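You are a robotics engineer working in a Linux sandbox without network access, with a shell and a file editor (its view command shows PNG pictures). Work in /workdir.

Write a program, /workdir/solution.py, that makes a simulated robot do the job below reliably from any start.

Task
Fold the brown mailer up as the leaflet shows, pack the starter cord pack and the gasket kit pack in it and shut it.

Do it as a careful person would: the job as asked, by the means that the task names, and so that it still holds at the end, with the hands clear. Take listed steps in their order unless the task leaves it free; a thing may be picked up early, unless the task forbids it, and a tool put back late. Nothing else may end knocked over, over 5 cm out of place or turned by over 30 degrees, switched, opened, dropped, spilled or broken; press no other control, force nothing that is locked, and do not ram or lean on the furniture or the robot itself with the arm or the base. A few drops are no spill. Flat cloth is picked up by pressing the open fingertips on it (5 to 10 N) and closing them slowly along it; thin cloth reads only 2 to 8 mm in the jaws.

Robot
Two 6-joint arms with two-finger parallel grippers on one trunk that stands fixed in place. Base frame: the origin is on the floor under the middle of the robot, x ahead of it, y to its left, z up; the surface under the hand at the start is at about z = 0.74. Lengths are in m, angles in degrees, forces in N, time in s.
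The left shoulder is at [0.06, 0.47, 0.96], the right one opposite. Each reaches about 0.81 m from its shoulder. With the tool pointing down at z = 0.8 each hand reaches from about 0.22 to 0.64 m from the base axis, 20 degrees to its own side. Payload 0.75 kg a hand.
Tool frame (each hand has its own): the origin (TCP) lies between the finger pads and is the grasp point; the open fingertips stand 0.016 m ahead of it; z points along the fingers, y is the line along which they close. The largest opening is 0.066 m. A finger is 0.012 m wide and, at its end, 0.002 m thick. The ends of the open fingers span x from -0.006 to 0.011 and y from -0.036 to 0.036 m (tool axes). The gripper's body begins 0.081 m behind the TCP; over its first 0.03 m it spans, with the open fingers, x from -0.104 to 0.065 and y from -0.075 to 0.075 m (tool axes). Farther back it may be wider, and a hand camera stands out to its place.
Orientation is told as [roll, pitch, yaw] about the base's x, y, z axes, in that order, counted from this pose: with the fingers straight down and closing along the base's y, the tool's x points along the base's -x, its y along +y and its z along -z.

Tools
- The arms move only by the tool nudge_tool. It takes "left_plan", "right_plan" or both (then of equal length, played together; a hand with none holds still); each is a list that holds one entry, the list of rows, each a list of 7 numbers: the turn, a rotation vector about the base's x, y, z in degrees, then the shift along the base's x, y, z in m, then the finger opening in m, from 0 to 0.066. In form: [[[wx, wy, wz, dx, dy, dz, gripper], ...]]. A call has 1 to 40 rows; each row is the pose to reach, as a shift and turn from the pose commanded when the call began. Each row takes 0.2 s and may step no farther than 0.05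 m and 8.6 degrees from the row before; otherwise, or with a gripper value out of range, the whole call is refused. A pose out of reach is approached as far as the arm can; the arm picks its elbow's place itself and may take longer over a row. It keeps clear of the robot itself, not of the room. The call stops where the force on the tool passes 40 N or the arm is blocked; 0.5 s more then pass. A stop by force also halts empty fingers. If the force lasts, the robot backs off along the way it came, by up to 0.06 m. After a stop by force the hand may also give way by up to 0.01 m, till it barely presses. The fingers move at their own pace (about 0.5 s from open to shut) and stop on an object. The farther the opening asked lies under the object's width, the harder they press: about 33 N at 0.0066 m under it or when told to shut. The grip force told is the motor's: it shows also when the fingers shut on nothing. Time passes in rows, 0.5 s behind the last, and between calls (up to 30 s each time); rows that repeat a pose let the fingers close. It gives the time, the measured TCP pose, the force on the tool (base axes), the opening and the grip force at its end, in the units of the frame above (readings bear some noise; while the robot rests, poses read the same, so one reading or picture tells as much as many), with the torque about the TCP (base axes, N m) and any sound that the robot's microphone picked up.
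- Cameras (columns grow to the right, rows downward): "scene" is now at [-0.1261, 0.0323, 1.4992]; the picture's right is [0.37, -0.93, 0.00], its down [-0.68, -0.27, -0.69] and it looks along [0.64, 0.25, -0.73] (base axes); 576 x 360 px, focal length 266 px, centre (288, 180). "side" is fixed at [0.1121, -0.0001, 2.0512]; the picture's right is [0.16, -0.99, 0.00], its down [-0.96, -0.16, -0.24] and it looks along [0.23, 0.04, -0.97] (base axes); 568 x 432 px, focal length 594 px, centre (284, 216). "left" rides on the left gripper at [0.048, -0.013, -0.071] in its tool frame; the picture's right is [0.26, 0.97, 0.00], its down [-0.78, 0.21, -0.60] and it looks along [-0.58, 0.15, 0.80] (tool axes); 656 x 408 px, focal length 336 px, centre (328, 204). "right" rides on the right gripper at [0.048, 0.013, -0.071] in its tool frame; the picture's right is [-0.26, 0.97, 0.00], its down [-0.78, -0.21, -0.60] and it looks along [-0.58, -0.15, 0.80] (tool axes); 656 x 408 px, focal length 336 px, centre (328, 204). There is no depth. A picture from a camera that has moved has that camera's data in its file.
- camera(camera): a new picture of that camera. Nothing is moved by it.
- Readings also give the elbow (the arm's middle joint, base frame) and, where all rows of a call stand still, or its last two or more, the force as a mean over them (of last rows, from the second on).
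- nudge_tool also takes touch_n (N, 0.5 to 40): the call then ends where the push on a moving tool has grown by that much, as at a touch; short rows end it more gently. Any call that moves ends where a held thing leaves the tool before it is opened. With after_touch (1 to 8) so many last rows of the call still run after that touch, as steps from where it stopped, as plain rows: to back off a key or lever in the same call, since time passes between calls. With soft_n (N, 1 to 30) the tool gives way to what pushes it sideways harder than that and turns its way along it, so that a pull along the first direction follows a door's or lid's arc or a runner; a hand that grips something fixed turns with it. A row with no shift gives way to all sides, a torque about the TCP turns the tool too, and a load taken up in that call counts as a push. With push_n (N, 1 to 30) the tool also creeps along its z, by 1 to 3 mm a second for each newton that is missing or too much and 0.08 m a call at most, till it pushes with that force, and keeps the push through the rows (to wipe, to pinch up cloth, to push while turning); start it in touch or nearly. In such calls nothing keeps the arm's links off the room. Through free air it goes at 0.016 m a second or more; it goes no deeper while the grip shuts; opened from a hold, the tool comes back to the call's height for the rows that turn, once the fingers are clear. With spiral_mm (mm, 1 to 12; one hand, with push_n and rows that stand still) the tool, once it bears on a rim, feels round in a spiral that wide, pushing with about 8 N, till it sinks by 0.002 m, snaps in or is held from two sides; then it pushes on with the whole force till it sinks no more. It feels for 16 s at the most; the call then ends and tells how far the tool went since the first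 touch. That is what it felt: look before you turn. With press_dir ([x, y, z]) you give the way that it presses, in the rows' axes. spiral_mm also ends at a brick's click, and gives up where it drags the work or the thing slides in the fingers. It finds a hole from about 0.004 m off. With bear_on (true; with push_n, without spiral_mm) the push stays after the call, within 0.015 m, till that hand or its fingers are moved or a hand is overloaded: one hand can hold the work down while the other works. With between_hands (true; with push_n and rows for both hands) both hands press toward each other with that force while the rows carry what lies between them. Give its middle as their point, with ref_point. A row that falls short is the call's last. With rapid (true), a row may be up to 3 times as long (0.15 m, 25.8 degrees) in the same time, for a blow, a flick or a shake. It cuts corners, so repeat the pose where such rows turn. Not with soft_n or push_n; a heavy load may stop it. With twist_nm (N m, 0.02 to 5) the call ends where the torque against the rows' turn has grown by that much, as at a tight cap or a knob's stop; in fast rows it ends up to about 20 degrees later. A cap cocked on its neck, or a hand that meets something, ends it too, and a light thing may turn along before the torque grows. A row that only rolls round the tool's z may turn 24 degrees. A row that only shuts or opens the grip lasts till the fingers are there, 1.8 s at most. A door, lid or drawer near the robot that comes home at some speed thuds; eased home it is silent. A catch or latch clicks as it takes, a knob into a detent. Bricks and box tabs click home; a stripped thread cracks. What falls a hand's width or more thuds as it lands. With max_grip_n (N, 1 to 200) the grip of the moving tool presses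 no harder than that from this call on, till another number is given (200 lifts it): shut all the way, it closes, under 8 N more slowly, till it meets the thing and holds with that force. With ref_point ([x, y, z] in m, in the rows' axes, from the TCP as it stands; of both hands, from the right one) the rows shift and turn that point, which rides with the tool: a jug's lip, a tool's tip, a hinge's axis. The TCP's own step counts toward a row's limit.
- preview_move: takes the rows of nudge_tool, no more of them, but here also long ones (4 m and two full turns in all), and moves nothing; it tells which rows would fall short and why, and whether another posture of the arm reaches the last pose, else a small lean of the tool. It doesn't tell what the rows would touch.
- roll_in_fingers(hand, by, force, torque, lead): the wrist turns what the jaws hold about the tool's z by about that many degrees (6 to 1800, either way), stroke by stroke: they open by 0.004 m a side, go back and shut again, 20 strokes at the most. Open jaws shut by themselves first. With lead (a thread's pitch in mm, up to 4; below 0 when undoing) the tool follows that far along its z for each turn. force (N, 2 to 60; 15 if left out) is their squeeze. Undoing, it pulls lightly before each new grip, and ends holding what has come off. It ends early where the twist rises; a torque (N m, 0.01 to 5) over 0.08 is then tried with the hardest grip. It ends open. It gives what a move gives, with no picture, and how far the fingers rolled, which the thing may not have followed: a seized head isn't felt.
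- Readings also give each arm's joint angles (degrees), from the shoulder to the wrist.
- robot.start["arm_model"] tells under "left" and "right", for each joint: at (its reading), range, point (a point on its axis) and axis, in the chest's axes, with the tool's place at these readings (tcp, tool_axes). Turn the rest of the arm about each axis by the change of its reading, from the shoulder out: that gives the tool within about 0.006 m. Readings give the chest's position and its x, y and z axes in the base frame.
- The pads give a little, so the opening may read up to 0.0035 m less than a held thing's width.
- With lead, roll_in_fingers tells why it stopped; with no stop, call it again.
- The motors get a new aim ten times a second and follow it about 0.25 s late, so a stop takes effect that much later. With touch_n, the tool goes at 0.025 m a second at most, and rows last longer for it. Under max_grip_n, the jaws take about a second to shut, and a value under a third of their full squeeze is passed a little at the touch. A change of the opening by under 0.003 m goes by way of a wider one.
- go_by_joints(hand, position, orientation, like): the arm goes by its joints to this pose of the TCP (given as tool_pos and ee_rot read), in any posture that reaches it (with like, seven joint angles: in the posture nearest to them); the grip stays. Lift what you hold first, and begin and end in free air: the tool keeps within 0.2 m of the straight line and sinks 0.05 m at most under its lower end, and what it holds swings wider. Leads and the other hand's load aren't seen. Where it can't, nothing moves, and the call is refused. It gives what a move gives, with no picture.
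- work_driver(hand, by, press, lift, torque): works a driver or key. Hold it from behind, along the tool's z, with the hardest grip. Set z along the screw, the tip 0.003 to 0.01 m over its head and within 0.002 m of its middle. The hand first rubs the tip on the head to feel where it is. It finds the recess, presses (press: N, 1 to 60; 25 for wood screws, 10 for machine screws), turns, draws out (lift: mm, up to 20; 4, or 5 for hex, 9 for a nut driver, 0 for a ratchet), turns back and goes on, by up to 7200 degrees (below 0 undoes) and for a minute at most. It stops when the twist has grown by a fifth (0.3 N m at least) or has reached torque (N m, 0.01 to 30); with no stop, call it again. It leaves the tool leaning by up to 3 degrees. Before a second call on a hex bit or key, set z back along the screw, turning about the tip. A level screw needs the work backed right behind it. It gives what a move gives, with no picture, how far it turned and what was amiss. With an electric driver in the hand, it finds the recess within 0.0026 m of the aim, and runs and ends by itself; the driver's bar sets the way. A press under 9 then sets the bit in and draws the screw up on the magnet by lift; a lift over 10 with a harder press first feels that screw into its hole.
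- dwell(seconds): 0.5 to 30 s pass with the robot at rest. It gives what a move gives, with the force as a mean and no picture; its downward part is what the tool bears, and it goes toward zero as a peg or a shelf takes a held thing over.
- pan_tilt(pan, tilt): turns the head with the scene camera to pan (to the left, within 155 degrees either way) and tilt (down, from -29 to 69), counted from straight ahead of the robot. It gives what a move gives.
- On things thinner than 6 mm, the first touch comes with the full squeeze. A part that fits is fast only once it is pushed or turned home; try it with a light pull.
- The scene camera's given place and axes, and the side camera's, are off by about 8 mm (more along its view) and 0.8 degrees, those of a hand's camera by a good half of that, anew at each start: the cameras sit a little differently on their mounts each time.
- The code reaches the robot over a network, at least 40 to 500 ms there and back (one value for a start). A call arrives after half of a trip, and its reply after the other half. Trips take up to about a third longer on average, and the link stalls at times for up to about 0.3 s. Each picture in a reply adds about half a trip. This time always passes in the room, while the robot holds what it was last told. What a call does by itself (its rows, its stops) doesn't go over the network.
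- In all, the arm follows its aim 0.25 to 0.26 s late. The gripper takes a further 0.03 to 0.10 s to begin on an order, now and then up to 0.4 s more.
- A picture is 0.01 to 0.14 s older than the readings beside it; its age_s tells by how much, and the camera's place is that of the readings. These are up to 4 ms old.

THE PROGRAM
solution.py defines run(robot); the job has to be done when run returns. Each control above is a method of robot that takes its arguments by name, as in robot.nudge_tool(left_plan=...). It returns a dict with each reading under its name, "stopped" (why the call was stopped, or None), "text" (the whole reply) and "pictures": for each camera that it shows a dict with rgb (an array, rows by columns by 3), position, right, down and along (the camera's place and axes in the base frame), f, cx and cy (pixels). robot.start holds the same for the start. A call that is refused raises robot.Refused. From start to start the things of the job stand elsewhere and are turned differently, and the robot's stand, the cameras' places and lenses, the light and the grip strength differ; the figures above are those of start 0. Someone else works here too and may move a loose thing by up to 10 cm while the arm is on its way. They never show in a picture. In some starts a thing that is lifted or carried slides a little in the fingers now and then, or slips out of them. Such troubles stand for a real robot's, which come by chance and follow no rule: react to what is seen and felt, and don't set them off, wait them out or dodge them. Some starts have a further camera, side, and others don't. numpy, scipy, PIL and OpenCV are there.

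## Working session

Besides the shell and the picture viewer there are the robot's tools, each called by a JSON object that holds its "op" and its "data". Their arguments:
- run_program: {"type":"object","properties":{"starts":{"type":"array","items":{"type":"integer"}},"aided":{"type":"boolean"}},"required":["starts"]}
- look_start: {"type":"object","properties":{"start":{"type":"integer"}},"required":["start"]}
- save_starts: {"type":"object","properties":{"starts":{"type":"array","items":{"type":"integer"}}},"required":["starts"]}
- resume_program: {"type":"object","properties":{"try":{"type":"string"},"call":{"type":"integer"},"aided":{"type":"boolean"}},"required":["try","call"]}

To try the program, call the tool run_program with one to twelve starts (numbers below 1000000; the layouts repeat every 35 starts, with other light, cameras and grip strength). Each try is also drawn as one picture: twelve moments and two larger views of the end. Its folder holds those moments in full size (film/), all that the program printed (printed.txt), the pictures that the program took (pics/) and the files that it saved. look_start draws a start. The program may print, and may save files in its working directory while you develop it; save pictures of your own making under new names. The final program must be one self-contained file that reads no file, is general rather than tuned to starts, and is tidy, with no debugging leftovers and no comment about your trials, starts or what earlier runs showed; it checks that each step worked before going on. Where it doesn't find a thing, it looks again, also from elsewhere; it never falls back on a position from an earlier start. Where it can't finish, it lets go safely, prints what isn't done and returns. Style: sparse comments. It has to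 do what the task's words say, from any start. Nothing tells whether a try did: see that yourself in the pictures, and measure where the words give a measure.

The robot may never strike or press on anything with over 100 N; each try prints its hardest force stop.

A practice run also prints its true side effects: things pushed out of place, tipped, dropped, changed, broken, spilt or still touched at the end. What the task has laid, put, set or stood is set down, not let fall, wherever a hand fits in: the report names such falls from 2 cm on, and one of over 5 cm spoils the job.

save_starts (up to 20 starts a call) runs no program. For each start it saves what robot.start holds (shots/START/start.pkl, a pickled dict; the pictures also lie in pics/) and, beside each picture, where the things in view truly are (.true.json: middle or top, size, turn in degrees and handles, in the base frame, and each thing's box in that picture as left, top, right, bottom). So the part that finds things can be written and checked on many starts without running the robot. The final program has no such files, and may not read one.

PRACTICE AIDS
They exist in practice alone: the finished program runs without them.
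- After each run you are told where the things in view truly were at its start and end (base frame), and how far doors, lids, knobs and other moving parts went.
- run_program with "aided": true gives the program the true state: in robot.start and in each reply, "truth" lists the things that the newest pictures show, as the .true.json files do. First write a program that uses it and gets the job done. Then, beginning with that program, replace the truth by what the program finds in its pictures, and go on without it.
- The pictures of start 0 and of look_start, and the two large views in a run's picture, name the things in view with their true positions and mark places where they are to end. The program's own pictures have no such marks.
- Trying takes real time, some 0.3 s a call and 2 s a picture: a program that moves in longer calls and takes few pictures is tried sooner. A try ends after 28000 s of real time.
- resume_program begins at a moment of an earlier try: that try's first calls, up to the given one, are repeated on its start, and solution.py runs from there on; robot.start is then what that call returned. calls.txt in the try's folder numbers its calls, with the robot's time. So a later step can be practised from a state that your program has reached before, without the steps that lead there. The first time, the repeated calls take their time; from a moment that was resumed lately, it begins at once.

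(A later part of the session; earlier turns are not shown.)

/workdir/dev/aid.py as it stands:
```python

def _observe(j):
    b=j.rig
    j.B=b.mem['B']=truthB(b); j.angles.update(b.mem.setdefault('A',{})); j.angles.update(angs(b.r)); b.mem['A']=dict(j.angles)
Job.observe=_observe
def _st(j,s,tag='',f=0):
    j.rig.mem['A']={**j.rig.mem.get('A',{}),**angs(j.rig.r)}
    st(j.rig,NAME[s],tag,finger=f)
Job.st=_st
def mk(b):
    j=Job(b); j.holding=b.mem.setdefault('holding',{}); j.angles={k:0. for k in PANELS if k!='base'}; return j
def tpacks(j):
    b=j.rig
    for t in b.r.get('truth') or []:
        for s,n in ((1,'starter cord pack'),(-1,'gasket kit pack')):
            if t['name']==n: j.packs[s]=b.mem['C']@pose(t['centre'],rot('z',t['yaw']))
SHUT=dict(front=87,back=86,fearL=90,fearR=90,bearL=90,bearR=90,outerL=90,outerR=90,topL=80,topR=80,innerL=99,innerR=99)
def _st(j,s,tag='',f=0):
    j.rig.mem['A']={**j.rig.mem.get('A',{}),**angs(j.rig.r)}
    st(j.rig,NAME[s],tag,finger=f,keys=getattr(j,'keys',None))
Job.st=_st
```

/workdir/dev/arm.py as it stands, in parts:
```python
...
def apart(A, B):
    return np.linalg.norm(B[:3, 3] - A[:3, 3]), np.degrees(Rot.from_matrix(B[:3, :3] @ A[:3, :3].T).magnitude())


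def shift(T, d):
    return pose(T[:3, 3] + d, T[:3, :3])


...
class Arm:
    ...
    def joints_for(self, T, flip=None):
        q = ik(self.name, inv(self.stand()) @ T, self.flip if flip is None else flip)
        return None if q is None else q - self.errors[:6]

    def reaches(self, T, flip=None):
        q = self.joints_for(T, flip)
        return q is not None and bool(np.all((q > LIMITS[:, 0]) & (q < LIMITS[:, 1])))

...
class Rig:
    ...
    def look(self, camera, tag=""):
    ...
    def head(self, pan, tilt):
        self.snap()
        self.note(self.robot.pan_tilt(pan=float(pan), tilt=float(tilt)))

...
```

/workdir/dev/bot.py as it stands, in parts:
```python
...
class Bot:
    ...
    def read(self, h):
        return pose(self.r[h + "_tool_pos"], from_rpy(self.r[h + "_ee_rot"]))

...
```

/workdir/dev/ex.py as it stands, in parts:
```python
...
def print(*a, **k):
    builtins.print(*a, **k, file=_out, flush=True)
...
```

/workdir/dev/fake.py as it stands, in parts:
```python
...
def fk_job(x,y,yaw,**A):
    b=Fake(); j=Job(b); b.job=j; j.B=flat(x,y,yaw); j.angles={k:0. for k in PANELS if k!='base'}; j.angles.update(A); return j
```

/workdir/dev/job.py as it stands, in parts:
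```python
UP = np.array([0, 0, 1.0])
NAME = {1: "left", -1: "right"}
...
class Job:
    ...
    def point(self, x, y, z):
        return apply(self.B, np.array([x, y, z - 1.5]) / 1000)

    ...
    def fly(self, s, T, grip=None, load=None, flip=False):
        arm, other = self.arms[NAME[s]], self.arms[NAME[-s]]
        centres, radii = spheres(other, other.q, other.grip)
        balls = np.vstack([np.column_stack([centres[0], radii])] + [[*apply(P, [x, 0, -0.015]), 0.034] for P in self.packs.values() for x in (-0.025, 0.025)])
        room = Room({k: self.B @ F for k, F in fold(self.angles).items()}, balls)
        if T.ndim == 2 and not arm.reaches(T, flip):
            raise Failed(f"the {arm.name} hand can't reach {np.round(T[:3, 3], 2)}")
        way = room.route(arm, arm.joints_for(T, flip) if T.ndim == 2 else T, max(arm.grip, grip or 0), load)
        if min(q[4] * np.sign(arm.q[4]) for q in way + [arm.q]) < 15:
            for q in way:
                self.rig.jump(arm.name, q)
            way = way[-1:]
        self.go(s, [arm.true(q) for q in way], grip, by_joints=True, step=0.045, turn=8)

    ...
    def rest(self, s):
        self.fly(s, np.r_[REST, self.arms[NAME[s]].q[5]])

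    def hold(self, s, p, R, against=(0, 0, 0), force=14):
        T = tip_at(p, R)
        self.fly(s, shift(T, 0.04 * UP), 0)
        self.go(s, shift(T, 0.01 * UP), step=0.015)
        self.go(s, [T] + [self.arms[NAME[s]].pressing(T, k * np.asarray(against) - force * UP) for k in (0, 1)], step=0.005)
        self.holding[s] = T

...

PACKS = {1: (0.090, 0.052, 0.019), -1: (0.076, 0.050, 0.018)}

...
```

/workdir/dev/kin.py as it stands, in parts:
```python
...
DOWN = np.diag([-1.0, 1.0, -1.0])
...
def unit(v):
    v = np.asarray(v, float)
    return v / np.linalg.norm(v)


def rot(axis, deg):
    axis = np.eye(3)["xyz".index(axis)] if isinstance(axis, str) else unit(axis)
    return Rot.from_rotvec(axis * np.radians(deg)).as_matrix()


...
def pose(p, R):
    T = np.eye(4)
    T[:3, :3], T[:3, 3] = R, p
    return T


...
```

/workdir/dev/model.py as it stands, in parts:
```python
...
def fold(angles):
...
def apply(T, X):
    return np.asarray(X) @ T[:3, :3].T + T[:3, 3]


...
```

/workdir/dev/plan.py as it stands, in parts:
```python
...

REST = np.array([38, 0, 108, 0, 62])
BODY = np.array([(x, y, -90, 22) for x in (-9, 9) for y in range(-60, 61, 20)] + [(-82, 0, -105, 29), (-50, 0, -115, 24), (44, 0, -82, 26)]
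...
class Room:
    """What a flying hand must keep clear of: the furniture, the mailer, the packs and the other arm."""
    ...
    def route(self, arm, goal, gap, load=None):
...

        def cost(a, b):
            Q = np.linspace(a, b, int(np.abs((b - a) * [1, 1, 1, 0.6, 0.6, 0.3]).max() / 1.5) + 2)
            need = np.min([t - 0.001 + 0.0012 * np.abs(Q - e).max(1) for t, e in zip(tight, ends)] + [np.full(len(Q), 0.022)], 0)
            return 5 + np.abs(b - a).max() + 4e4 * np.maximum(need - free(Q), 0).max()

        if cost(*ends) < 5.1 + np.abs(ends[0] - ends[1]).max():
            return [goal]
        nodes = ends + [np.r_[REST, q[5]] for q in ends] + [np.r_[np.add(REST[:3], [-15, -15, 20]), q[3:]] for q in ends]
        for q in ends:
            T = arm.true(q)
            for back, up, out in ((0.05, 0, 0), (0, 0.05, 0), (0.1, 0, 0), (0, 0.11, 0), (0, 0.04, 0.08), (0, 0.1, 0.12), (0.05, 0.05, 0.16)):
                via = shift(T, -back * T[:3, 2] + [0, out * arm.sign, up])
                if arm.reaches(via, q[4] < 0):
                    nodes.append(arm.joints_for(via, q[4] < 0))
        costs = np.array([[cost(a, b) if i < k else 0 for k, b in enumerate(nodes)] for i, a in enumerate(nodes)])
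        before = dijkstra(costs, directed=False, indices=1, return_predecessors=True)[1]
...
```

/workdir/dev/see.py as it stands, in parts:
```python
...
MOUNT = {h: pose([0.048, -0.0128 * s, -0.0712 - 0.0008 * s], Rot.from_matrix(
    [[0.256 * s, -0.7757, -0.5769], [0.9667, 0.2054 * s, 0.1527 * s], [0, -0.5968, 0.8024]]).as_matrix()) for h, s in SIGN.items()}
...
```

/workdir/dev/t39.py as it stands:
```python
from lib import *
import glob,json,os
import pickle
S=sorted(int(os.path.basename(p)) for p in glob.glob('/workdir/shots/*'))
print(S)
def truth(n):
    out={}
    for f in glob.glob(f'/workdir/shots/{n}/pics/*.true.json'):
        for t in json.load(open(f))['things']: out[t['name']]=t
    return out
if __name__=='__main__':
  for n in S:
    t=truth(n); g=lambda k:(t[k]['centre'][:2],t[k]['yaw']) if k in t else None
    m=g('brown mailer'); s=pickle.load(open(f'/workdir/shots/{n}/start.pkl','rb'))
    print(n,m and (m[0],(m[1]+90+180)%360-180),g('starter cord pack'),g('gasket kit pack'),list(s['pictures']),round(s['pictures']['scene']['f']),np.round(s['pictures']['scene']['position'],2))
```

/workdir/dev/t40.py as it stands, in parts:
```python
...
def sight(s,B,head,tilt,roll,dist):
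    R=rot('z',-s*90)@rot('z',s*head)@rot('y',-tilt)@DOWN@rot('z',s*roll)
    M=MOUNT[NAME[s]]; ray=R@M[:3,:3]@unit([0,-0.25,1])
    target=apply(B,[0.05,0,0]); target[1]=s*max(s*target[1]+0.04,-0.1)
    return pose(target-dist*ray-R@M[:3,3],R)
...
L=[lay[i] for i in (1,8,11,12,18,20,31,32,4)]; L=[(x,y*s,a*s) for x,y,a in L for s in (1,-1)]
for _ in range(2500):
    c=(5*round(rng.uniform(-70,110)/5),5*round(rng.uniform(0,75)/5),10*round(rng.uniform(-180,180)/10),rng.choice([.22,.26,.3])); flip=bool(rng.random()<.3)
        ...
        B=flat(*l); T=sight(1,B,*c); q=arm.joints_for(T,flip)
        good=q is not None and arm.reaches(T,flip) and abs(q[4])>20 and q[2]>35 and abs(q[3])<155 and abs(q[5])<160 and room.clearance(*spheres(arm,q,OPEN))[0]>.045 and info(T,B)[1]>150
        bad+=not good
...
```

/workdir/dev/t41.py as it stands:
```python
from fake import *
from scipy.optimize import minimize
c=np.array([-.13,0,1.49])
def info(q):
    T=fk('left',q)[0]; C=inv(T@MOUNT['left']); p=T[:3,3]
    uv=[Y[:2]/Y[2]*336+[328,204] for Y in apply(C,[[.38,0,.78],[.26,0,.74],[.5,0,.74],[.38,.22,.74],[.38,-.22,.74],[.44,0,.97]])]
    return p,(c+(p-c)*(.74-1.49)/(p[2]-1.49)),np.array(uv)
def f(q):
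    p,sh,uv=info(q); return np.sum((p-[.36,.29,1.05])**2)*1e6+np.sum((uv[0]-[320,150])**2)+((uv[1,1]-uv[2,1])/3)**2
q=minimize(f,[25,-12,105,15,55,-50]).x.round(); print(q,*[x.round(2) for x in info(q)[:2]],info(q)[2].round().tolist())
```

```bash
cd /workdir/dev; sed -i 's/good=q is not None and/good=q is not None and (T@MOUNT["left"])[:3,:3][2]@unit([0,-.25,1])<-.6 and/; s/range(2500)/range(4000)/' t40.py; python3 t40.py | tail -14 | head -10
```

```text
453 60
((-25, 20, -40, np.float64(0.22)), False) [ 37.  26.  96.  24.  56. -50.] 4.03
((75, 50, -160, np.float64(0.3)), True) [ 80.  10. 120. 112. -49.  92.] 1.2
((-20, 70, -170, np.float64(0.3)), True) [   8.   40.   95. -112.  -84. -145.] 0.76
((55, 10, -30, np.float64(0.26)), False) [60. 20. 95. -5. 57. 57.] 0.65
((-5, 70, -130, np.float64(0.3)), False) [  7.  27. 128.  83.  71. -23.] 0.56
((60, 15, -20, np.float64(0.3)), False) [ 65.  11. 103. -11.  54.  60.] 0.51
((-35, 55, -90, np.float64(0.26)), True) [  16.   39.   90. -128.  -81.  138.] 0.46
((105, 30, 110, np.float64(0.3)), False) [ 74.  15. 102. -33.  66.  -6.] 0.44
((-20, 65, -120, np.float64(0.26)), False) [ 13.  36. 107.  69.  75. -22.] 0.41
```

```bash
cd /workdir/dev; cat >> t41.py <<'EOF'
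from scipy.optimize import least_squares
for tgt in ([.36,.29,1.05],[.36,.27,1.03]):
  def g(q):
    p,sh,uv=info(q); return np.r_[(p-tgt)*1000,uv[0]-[320,170],(uv[1,1]-uv[2,1])/3,(q[5]+50)*.5]
  q=least_squares(g,[30,-12,105,0,75,-60.]).x.round(); print(q,*[x.round(2) for x in info(q)[:2]],info(q)[2].round().tolist())
EOF
python3 t41.py
```

```text
[ -2.  -4. 125.  75.  82.  44.] [0.36 0.29 1.05] [0.71 0.49 0.74] [[321.0, 151.0], [401.0, 170.0], [243.0, 170.0], [316.0, 315.0], [325.0, 84.0], [252.0, 10.0]]
[ 23.  -8. 102.  15.  78. -77.] [0.36 0.29 1.05] [0.71 0.5  0.74] [[320.0, 169.0], [239.0, 142.0], [398.0, 156.0], [343.0, -12.0], [309.0, 227.0], [370.0, 299.0]]
[ 26.  -6. 104.  14.  72. -75.] [0.36 0.27 1.03] [0.68 0.44 0.74] [[310.0, 171.0], [224.0, 144.0], [392.0, 157.0], [331.0, -25.0], [301.0, 232.0], [367.0, 312.0]]
```

```bash
cd /workdir/dev; python3 - <<'EOF'
s=open('plan.py').read()
s=s.replace("REST = np.array([38, 0, 108, 0, 62])","REST = np.array([24, -7, 103, 12, 80, -72.0])")
s=s.replace("[np.r_[REST, q[5]] for q in ends] + [np.r_[np.add(REST[:3], [-15, -15, 20]), q[3:]] for q in ends]","[np.r_[REST[:5], q[5]] for q in ends] + [np.r_[REST[:3] + [-5, -10, 10], q[3:]] for q in ends]")
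open('plan.py','w').write(s)
s=open('job.py').read()
s=s.replace("self.fly(s, np.r_[REST, self.arms[NAME[s]].q[5]])","self.fly(s, REST)")
s=s.replace("room = Room({k: self.B @ F for k, F in fold(self.angles).items()}, balls)","room = Room({} if self.B is None else {k: self.B @ F for k, F in fold(self.angles).items()}, balls)")
s=s.replace('''    def hold(self, s, p, R''','''    def sight(self, s, heading, tilt, roll, far):
        """The tool pose from which the hand's camera looks at its side of the flat mailer."""
        R, mount = rot("z", s * (heading - 90)) @ rot("y", -tilt) @ DOWN @ rot("z", s * roll), MOUNT[NAME[s]]
        x, y, z = self.point(50, 0, 0)
        return pose([x, s * max(s * y + 0.04, -0.1), z] - R @ apply(mount, far * unit([0, -0.25, 1])), R)

    def hold(self, s, p, R''')
s=s.replace("PACKS = {","""SIGHTS = [(-25, 20, -40, 0.26, 0), (0, 25, 80, 0.27, 0), (105, 30, 110, 0.3, 0), (55, 10, -30, 0.24, 0), (-5, 70, -130, 0.3, 0),
          (75, 50, -160, 0.3, 1), (-35, 55, -90, 0.26, 1), (-20, 70, -170, 0.3, 1)]
PACKS = {""")
open('job.py','w').write(s)
EOF
cat > t42.py <<'EOF'
from fake import *
from t39 import truth
for n in (4,20,31,32):
    m=truth(n)['brown mailer']; j=fk_job(*m['centre'][:2],(m['yaw']+270)%360-180)
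    for s in NAME:
        print(n,s,[None if (q:=j.arms[NAME[s]].joints_for(j.sight(s,*c[:4]),c[4])) is None else q.round().astype(int).tolist() for c in SIGHTS])
EOF
python3 t42.py | tail -8
cat > e31.py <<'EOF'
def go(b,robot):
    j=mk(b); b.mem['C']=np.eye(4)
    for s in NAME: j.rest(s)
    for t in (33,43,55): b.head(0,t); b.look('scene',f'scene{t}')
    j.observe(); tpacks(j)
    for s in NAME:
        h=NAME[s]; b.look(h,'rest')
        P=j.packs[s]; grasp = pose([0, 0, 0], rot("y", 10) @ DOWN) @ pose([-0.003, 0, -0.0145], np.eye(3))
        turns = [P @ pose([0, 0, 0], rot("z", a)) @ grasp for a in (0, 180)]
        T = min(turns, key=lambda T: abs(j.arms[h].joints_for(T)[5]+50))
        j.fly(s,shift(T,.08*UP)); b.look(h,'pack')
        for c in SIGHTS:
            T=j.sight(s,*c[:4])
            if j.arms[h].reaches(T,c[4]):
                j.fly(s,T,flip=c[4]); b.look(h,'cal'); print(h,c,b.r['time'],j.arms[h].q.round(),np.round(apart(j.arms[h].at,T),3))
        j.rest(s)
EOF
./build.sh kin.py model.py see.py arm.py plan.py ex.py job.py aid.py e31.py
```

```text
4 1 [[42, 22, 95, 23, 58, -44], [38, 23, 95, 26, 49, -147], [79, 23, 91, -32, 72, -5], [64, 28, 86, -6, 58, 62], [16, 25, 132, 92, 67, -25], [85, 17, 109, 117, -54, 90], [23, 38, 93, -124, -76, 140], [15, 38, 99, -107, -79, -146]]
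4 -1 [[38, 18, 102, 23, 58, -49], [34, 19, 101, 28, 49, -153], [78, 16, 101, -33, 68, -3], [62, 22, 95, -6, 54, 60], [9, 25, 133, 86, 70, -27], [85, 11, 118, 114, -52, 94], [18, 36, 96, -126, -77, 136], [10, 37, 101, -111, -82, -148]]
20 1 [[9, 9, 116, 22, 63, -77], [5, 12, 112, 30, 57, 178], [60, -14, 139, -37, 53, -12], [39, -1, 128, -1, 43, 35], [-26, 30, 121, 54, 86, -25], [68, -21, 156, 102, -39, 95], [-7, 37, 94, -143, -92, 124], [-15, 42, 91, -129, -100, -152]]
20 -1 [[50, 43, 59, 19, 70, -30], [46, 42, 61, 20, 60, -131], [79, 50, 41, -30, 90, -16], [67, 60, 25, -5, 86, 62], [33, 33, 114, 102, 58, -15], [83, 38, 74, 125, -60, 74], [34, 52, 65, -122, -76, 157], [27, 48, 78, -102, -73, -133]]
31 1 [[42, 11, 114, 24, 52, -47], [37, 11, 113, 29, 44, -152], [85, 13, 106, -32, 70, 3], [68, 16, 104, -7, 51, 67], [9, 21, 145, 88, 70, -35], [93, 10, 121, 117, -58, 98], [19, 29, 111, -124, -73, 130], [10, 31, 115, -110, -79, -155]]
31 -1 [[49, 17, 103, 23, 54, -39], [44, 17, 104, 26, 44, -142], [86, 23, 90, -30, 75, 1], [71, 26, 88, -7, 58, 69], [22, 22, 142, 100, 66, -32], [93, 19, 107, 120, -60, 93], [27, 32, 104, -120, -70, 136], [19, 32, 111, -103, -75, -152]]
32 1 [[42, 41, 63, 20, 71, -39], [39, 41, 63, 22, 62, -140], [72, 38, 64, -31, 78, -16], [60, 47, 50, -4, 73, 56], [22, 34, 110, 92, 64, -12], [76, 29, 89, 120, -51, 77], [26, 55, 59, -125, -83, 155], [20, 52, 70, -107, -80, -130]]
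32 -1 [[26, 23, 94, 22, 65, -59], [22, 25, 91, 28, 57, -162], [64, 10, 110, -35, 59, -13], [49, 20, 98, -3, 52, 46], [-3, 31, 117, 73, 77, -18], [69, 4, 128, 105, -40, 92], [9, 45, 79, -133, -89, 138], [1, 47, 81, -117, -92, -141]]
```

```bash
cd /workdir/dev; ls; cat build.sh; wc -l kin.py model.py see.py arm.py plan.py ex.py job.py aid.py; cat e31.py
```

```text
aid.py
an.py
arm.py
bot.py
build.sh
cal_2.pkl
cal_4.pkl
e1.py
e10.py
e11.py
e12.py
e13.py
e14.py
e15.py
e16.py
e17.py
e18.py
e19.py
e2.py
e20.py
e21.py
e22.py
e23.py
e24.py
e25.py
e26.py
e27.py
e28.py
e29.py
e3.py
e30.py
e31.py
e4.py
e5.py
e6.py
e7.py
e8.py
e9.py
ex.py
fake.py
geo.py
job.py
job_v1.py
job_v2.py
kin.py
lib.py
model.py
plan.py
prim.py
resume.txt
see.py
sheet.py
srch.py
t1.py
t10.py
t11.py
t12.py
t13.py
t14.py
t15.py
t16.py
t17.py
t18.py
t19.py
t2.py
t20.py
t21.py
t22.py
t23.py
t24.py
t25.py
t26.py
t27.py
t28.py
t29.py
t3.py
t30.py
t31.py
t32.py
t33.py
t34.py
t35.py
t36.py
t37.py
t38.py
t39.py
t4.py
t40.py
t41.py
t42.py
t5.py
t6.py
t7.py
t8.py
t9.py
#!/bin/bash
cd /workdir/dev; cat "$@" > ../solution.py; python3 -m py_compile ../solution.py
   74 kin.py
   81 model.py
  120 see.py
  237 arm.py
   70 plan.py
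   57 ex.py
  359 job.py
   21 aid.py
 1019 total
def go(b,robot):
    j=mk(b); b.mem['C']=np.eye(4)
    for s in NAME: j.rest(s)
    for t in (33,43,55): b.head(0,t); b.look('scene',f'scene{t}')
    j.observe(); tpacks(j)
    for s in NAME:
        h=NAME[s]; b.look(h,'rest')
        P=j.packs[s]; grasp = pose([0, 0, 0], rot("y", 10) @ DOWN) @ pose([-0.003, 0, -0.0145], np.eye(3))
        turns = [P @ pose([0, 0, 0], rot("z", a)) @ grasp for a in (0, 180)]
        T = min(turns, key=lambda T: abs(j.arms[h].joints_for(T)[5]+50))
        j.fly(s,shift(T,.08*UP)); b.look(h,'pack')
        for c in SIGHTS:
            T=j.sight(s,*c[:4])
            if j.arms[h].reaches(T,c[4]):
                j.fly(s,T,flip=c[4]); b.look(h,'cal'); print(h,c,b.r['time'],j.arms[h].q.round(),np.round(apart(j.arms[h].at,T),3))
        j.rest(s)
```

```bash
cd /workdir/dev; cat kin.py model.py see.py
```

```text
import numpy as np
from scipy.spatial.transform import Rotation as Rot

DOWN = np.diag([-1.0, 1.0, -1.0])
SIGN = {"left": 1.0, "right": -1.0}
UPPER, FORE, HAND = np.hypot(0.3, 0.06), 0.3, 0.2
KINK = np.degrees(np.arctan2(0.06, 0.3))


def unit(v):
    v = np.asarray(v, float)
    return v / np.linalg.norm(v)


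def rot(axis, deg):
    axis = np.eye(3)["xyz".index(axis)] if isinstance(axis, str) else unit(axis)
    return Rot.from_rotvec(axis * np.radians(deg)).as_matrix()


def from_rpy(rpy):
    return Rot.from_euler("xyz", rpy, degrees=True).as_matrix() @ DOWN


def to_rpy(R):
    return Rot.from_matrix(R @ DOWN).as_euler("xyz", degrees=True)


def pose(p, R):
    T = np.eye(4)
    T[:3, :3], T[:3, 3] = R, p
    return T


def shoulder(hand):
    return np.array([0.06, 0.47 * SIGN[hand], 0.96])


def fk(hand, q):
    s = -SIGN[hand]
    R1 = rot("z", s * q[0])
    R2 = R1 @ rot("y", q[1])
    e = shoulder(hand) + R2 @ [0.06, 0, 0.3]
    R3 = R2 @ rot("y", q[2])
    w = e + R3 @ [0, 0, FORE]
    R6 = R3 @ rot("z", s * q[3]) @ rot("y", q[4]) @ rot("z", s * q[5])
    return pose(w + R6 @ [0, 0, HAND], R6), e, w


def ik(hand, T, flip=False):
    s = -SIGN[hand]
    d = T[:3, 3] - HAND * T[:3, 2] - shoulder(hand)
    r, L = np.hypot(d[0], d[1]), np.linalg.norm(d)
    if L >= UPPER + FORE:
        return None
    q1 = s * np.degrees(np.arctan2(d[1], d[0]))
    a = np.degrees(np.arccos((UPPER**2 + L**2 - FORE**2) / (2 * UPPER * L)))
    b = np.degrees(np.arccos((L**2 - UPPER**2 - FORE**2) / (2 * UPPER * FORE)))
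    q2 = np.degrees(np.arctan2(r, d[2])) - a - KINK
    q3 = b + KINK
    W = (rot("z", s * q1) @ rot("y", q2 + q3)).T @ T[:3, :3]
    u, v, w = Rot.from_matrix(W).as_euler("ZYZ", degrees=True)
    if flip:
        u, v, w = u - 180 * np.sign(u), -v, w - 180 * np.sign(w)
    return np.array([q1, q2, q3, s * u, v, s * w])


def jacobian(hand, q):
    s = -SIGN[hand]
    T, e, w = fk(hand, q)
    R1 = rot("z", s * q[0])
    R3 = R1 @ rot("y", q[1] + q[2])
    axes = [np.array([0, 0, s]), R1[:, 1], R1[:, 1], s * R3[:, 2], (R3 @ rot("z", s * q[3]))[:, 1], s * T[:3, 2]]
    at = [shoulder(hand)] * 2 + [e, w, w, w]
    return np.array([[*np.cross(a, T[:3, 3] - p), *a] for a, p in zip(axes, at)]).T
import cv2

THICK = 0.003


def _mirror(pts):
    return [(x, -y) for x, y in pts[::-1]]


def _panels():
    # name: parent, a point on the crease, its axis, outline in the flat blank (mm)
    notch = [(-119.5 + 10 * np.cos(a), 10 * np.sin(a)) for a in np.radians([90, 54, 18, -18, -54, -90])]
    corner = [(263.5 + 22 * np.sin(a), 55 + 22 * np.cos(a)) for a in np.radians([0, 22.5, 45, 67.5, 90])]
    P = {
        "base": (None, None, None, [(-56.5, -93.2), (56.5, -93.2), (56.5, 93.2), (-56.5, 93.2)]),
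        "front": ("base", (-56.5, 0), (0, 1, 0), [(-56.5, -90), (-56.5, 90), (-119.5, 90)] + notch + [(-119.5, -90)]),
        "back": ("base", (56.5, 0), (0, -1, 0), [(56.5, -90), (119.6, -90), (119.6, 90), (56.5, 90)]),
        "lid": ("back", (119.6, 0), (0, -1, 0), [(119.6, -82), (229.3, -82), (229.3, 82), (119.6, 82)]),
        "tuck": ("lid", (229.3, 0), (0, -1, 0), [(229.3, -77)] + _mirror(corner)[::-1] + corner[::-1] + [(229.3, 77)]),
    }
    ear = [(59.5, 90), (117.3, 90), (115.5, 116), (101, 141.5), (62.8, 141.5), (59.5, 138)]
    sides = {
        "fear": ("front", 90, [(-x, y) for x, y in ear[::-1]]),
        "bear": ("back", 90, ear),
        "outer": ("base", 93.2, [(-57.5, 93.2), (57.5, 93.2), (57.5, 156.3), (-57.5, 156.3)]),
        "top": ("outer", 156.3, [(-53.4, 156.3), (53.4, 156.3), (53.4, 163.2), (-53.4, 163.2)]),
        "inner": ("top", 163.2, [(-53.4, 163.2), (53.4, 163.2), (50.5, 223.4), (-50.5, 223.4)]),
        "wing": ("lid", 82, [(121.5, 82), (221.5, 82), (203, 135), (168, 135), (152, 125.7), (136, 112), (125, 96)]),
    }
    for name, (parent, y, pts) in sides.items():
        for side, s in (("L", 1), ("R", -1)):
            P[name + side] = (parent + side if parent in sides else parent, (0, s * y), (s, 0, 0), pts if s > 0 else _mirror(pts))
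    out = {}
    for k, (parent, at, axis, pts) in P.items():
        pts = np.array(pts, float) / 1000
        if np.sum(pts[:, 0] * np.roll(pts[:, 1], -1) - pts[:, 1] * np.roll(pts[:, 0], -1)) < 0:
            pts = pts[::-1]
        out[k] = (parent, at and np.array([*at, 0.0]) / 1000, axis, np.column_stack([pts, np.zeros(len(pts))]))
    return out


PANELS = _panels()
SLOTS = [np.array([(x + dx, y + dy, 0) for dx, dy in ((-12, -2.3), (-12, 2.3), (12, 2.3), (12, -2.3))]) / 1000 for x in (-30, 30) for y in (-86.4, 86.4)]


def fold(angles):
    T = {"base": np.eye(4)}
    for k, (parent, at, axis, _) in PANELS.items():
        if parent:
            R = rot(axis, angles.get(k, 0.0))
            T[k] = T[parent] @ pose(at - R @ at, R)
    return T


def apply(T, X):
    return np.asarray(X) @ T[:3, :3].T + T[:3, 3]


def inv(T):
    return pose(-T[:3, :3].T @ T[:3, 3], T[:3, :3].T)


def twist(v):
    return pose(v[3:6], Rot.from_rotvec(v[:3]).as_matrix())


def rim_points(spacing=0.004):
    X, N, K = [], [], []
    polys = [(k, p[3]) for k, p in PANELS.items()]
    flat = [(p[:, :2] * 1000).astype(np.float32) for _, p in polys]
    for k, pts in polys + [("base", s) for s in SLOTS]:
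        slot = any(pts is s for s in SLOTS)
        for a, b in zip(pts, np.roll(pts, -1, 0)):
            L = np.linalg.norm(b - a)
            n = np.array([b[1] - a[1], a[0] - b[0], 0]) / L
            m = max(1, int(L / spacing))
            for t in (np.arange(m) + 0.5) / m:
                x = a + t * (b - a)
                if slot or all(cv2.pointPolygonTest(f, tuple((x + d * n)[:2] * 1000), False) < 0 for f in flat for d in (0.001, 0.004)):
                    X.append(x), N.append(n), K.append(k)
    return np.array(X), np.array(N), np.array(K)
from scipy.ndimage import map_coordinates
from scipy.optimize import least_squares

TABLE = 0.74
MID = TABLE + THICK / 2
MOUNT = {h: pose([0.048, -0.0128 * s, -0.0712 - 0.0008 * s], Rot.from_matrix(
    [[0.256 * s, -0.7757, -0.5769], [0.9667, 0.2054 * s, 0.1527 * s], [0, -0.5968, 0.8024]]).as_matrix()) for h, s in SIGN.items()}
FINGER = np.array([[16.5, 19.6, -25], [8.2, 2.4, 15.6], [8.2, 0, 15.6], [-1.5, 0, 15.6], [-21.5, 5.5, -40]]) / 1000
RIM_X, RIM_N, RIM_K = rim_points()
RIM_X[:, 2] = THICK / 2


def flat(x, y, yaw):
    return pose([x, y, MID], rot("z", yaw))


def untwist(T):
    return np.r_[Rot.from_matrix(T[:3, :3]).as_rotvec(), T[:3, 3]]


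class View:
    def __init__(self, pic):
        self.f, self.c = pic["f"], np.array([pic["cx"], pic["cy"]]) - 0.5
        self.told = pose(pic["position"], Rot.from_matrix(np.column_stack([pic["right"], pic["down"], pic["along"]])).as_matrix())
        self.rgb = cv2.GaussianBlur(np.asarray(pic["rgb"], np.float32), (0, 0), 0.7)
        self.grey = self.rgb.mean(2)
        self.tan = self.rgb[..., 0] - self.rgb[..., 2]
        self.hidden = np.zeros(self.grey.shape, np.uint8)

    def project(self, Y):
        return Y[..., :2] / np.maximum(Y[..., 2:], 1e-3) * self.f + self.c

    def rays(self, uv):
        return np.column_stack([(uv - self.c) / self.f, np.ones(len(uv))])

    def clear(self, uv, margin=4):
        H, W = self.grey.shape
        ok = (uv[:, 0] > margin) & (uv[:, 0] < W - margin) & (uv[:, 1] > margin) & (uv[:, 1] < H - margin)
        ok[ok] = self.hidden[uv[ok, 1].astype(int), uv[ok, 0].astype(int)] == 0
        return ok

    def edges(self, image, Y, along, reach):
        """Where the image falls most steeply across the projected edges: points, normals, heights."""
        uv = self.project(Y)
        d = self.project(Y + 1e-4 * along) - uv
        n = np.column_stack([-d[:, 1], d[:, 0]]) / (np.linalg.norm(d, axis=1)[:, None] + 1e-12)
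        s = np.arange(-reach - 2, reach + 2.01, 0.5)
        Q = uv[:, None] + s[None, :, None] * n[:, None]
        profile = map_coordinates(image, [Q[..., 1], Q[..., 0]], order=1, mode="nearest")
        fall, s = profile[:, :-4] - profile[:, 4:], s[2:-2]
        i, j = np.arange(len(Y)), (fall * np.exp(-0.5 * (s / reach) ** 2)).argmax(1).clip(2, len(s) - 3)
        w = np.stack([np.maximum(fall[i, j + k] - 0.5 * fall[i, j], 0) for k in range(-2, 3)], 1) + 1e-9
        return uv + (s[j] + 0.5 * (w @ np.arange(-2, 3)) / w.sum(1))[:, None] * n, n, fall[i, j]

    def settle(self, M, X, found, n, scale, prior, start=None):
        """The pose M (camera from thing) that lays the points X on the found edges."""
        for _ in range(4):
            Y = apply(M, X)
            r = ((found - self.project(Y)) * n).sum(1)
            g = np.column_stack([n, -(n * Y[:, :2]).sum(1) / Y[:, 2]]) * self.f / Y[:, 2:]
            J = np.hstack([np.cross(Y, g), g])
            w = 1 / (1 + (r / scale) ** 2)
            info = J.T @ (J * w[:, None])
            pull = 0 if start is None else prior * untwist(start @ inv(M))
            M = twist(np.linalg.solve(info + np.diag(prior), J.T @ (w * r) + pull)) @ M
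        return M, r, info


def finger_edges(gap):
    X, D = [], []
    for s in (1, -1):
        V = (FINGER + [0, gap / 2, 0]) * [1, s, 1]
        for a, b, n in ((0, 1, 24), (2, 3, 8), (3, 4, 24)):
            X.append(V[a] + ((np.arange(n) + 0.5) / n)[:, None] * (V[b] - V[a]))
            D.append(np.tile(s * unit(V[b] - V[a]), (n, 1)))
    return np.vstack(X), np.vstack(D)


def find_mount(hand, views, gap):
    """The hand camera's true place in the tool frame, from the outline of the open fingers."""
    X, D = finger_edges(gap)
    v, dark = views[0], -np.mean([v.grey for v in views], 0)
    start, best = inv(MOUNT[hand]), (-1, None)
    for dx, dy, dz in [(0, 0, 0)] + [0.007 * s * e for e in np.eye(3) for s in (1, -1)]:
        M = pose([dx, dy, dz], np.eye(3)) @ start
        for reach in (40, 25, 12, 6, 3):
            found, n, height = v.edges(dark, apply(M, X), D @ M[:3, :3].T, reach)
            ok = (height > 12) & (found[:, 0] > 4) & (found[:, 0] < dark.shape[1] - 4) & (found[:, 1] < dark.shape[0] - 4)
            M, r, _ = v.settle(M, X[ok], found[ok], n[ok], 0.25 * reach, np.array([2e4] * 3 + [3e4] * 3), start)
        if (np.abs(r) < 1).sum() > best[0]:
            best = ((np.abs(r) < 1).sum(), M)
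    return inv(best[1]), best[0] / len(X)


def finger_hull(gap, s):
    pts = [(8.2, 0, 16), (8.2, 2.4, 16), (-1.5, 0, 16), (-1.5, 2.4, 16), (26, 5, -40), (19, 21, -30), (22, 24, -40),
           (-21.5, 5, -40), (-16, 24, -40), (31, 6, -52), (31, 25, -52), (-26, 6, -52), (-26, 25, -52)]
    return (np.array(pts) / 1000 + [0, gap / 2, 0]) * [1, s, 1]


def hide_fingers(view, mount, gap):
    for s in (1, -1):
        uv = view.project(apply(inv(mount), finger_hull(gap, s)))
        cv2.fillConvexPoly(view.hidden, cv2.convexHull(np.clip(uv, -2e4, 2e4).astype(np.int32)), 1)
    view.hidden = cv2.dilate(view.hidden, np.ones((9, 9), np.uint8))


def fit_flat(view, M, reaches=(12, 6, 4, 3)):
    """Refines M (camera from flat blank) on the blank's rim; gives M, its information and the share of the rim that fits."""
    along, floor = np.cross([0, 0, 1], RIM_N), 0.18 * np.percentile(view.tan, 97)
    for reach in reaches:
        Y = apply(M, RIM_X)
        seen = (Y[:, 2] > 0.03) & view.clear(view.project(Y))
        if seen.sum() < 20:
            return M, np.zeros((6, 6)), 0.0, 0
        found, n, height = view.edges(view.tan, Y[seen], along[seen] @ M[:3, :3].T, reach)
        ok = (height > floor) & view.clear(found)
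        M, r, info = view.settle(M, RIM_X[seen][ok], found[ok], n[ok], 0.2 * reach, np.array([1e3] * 3 + [1e4] * 3))
    good = int((np.abs(r) < 1.5).sum())
    return M, info, good / seen.sum(), good
```

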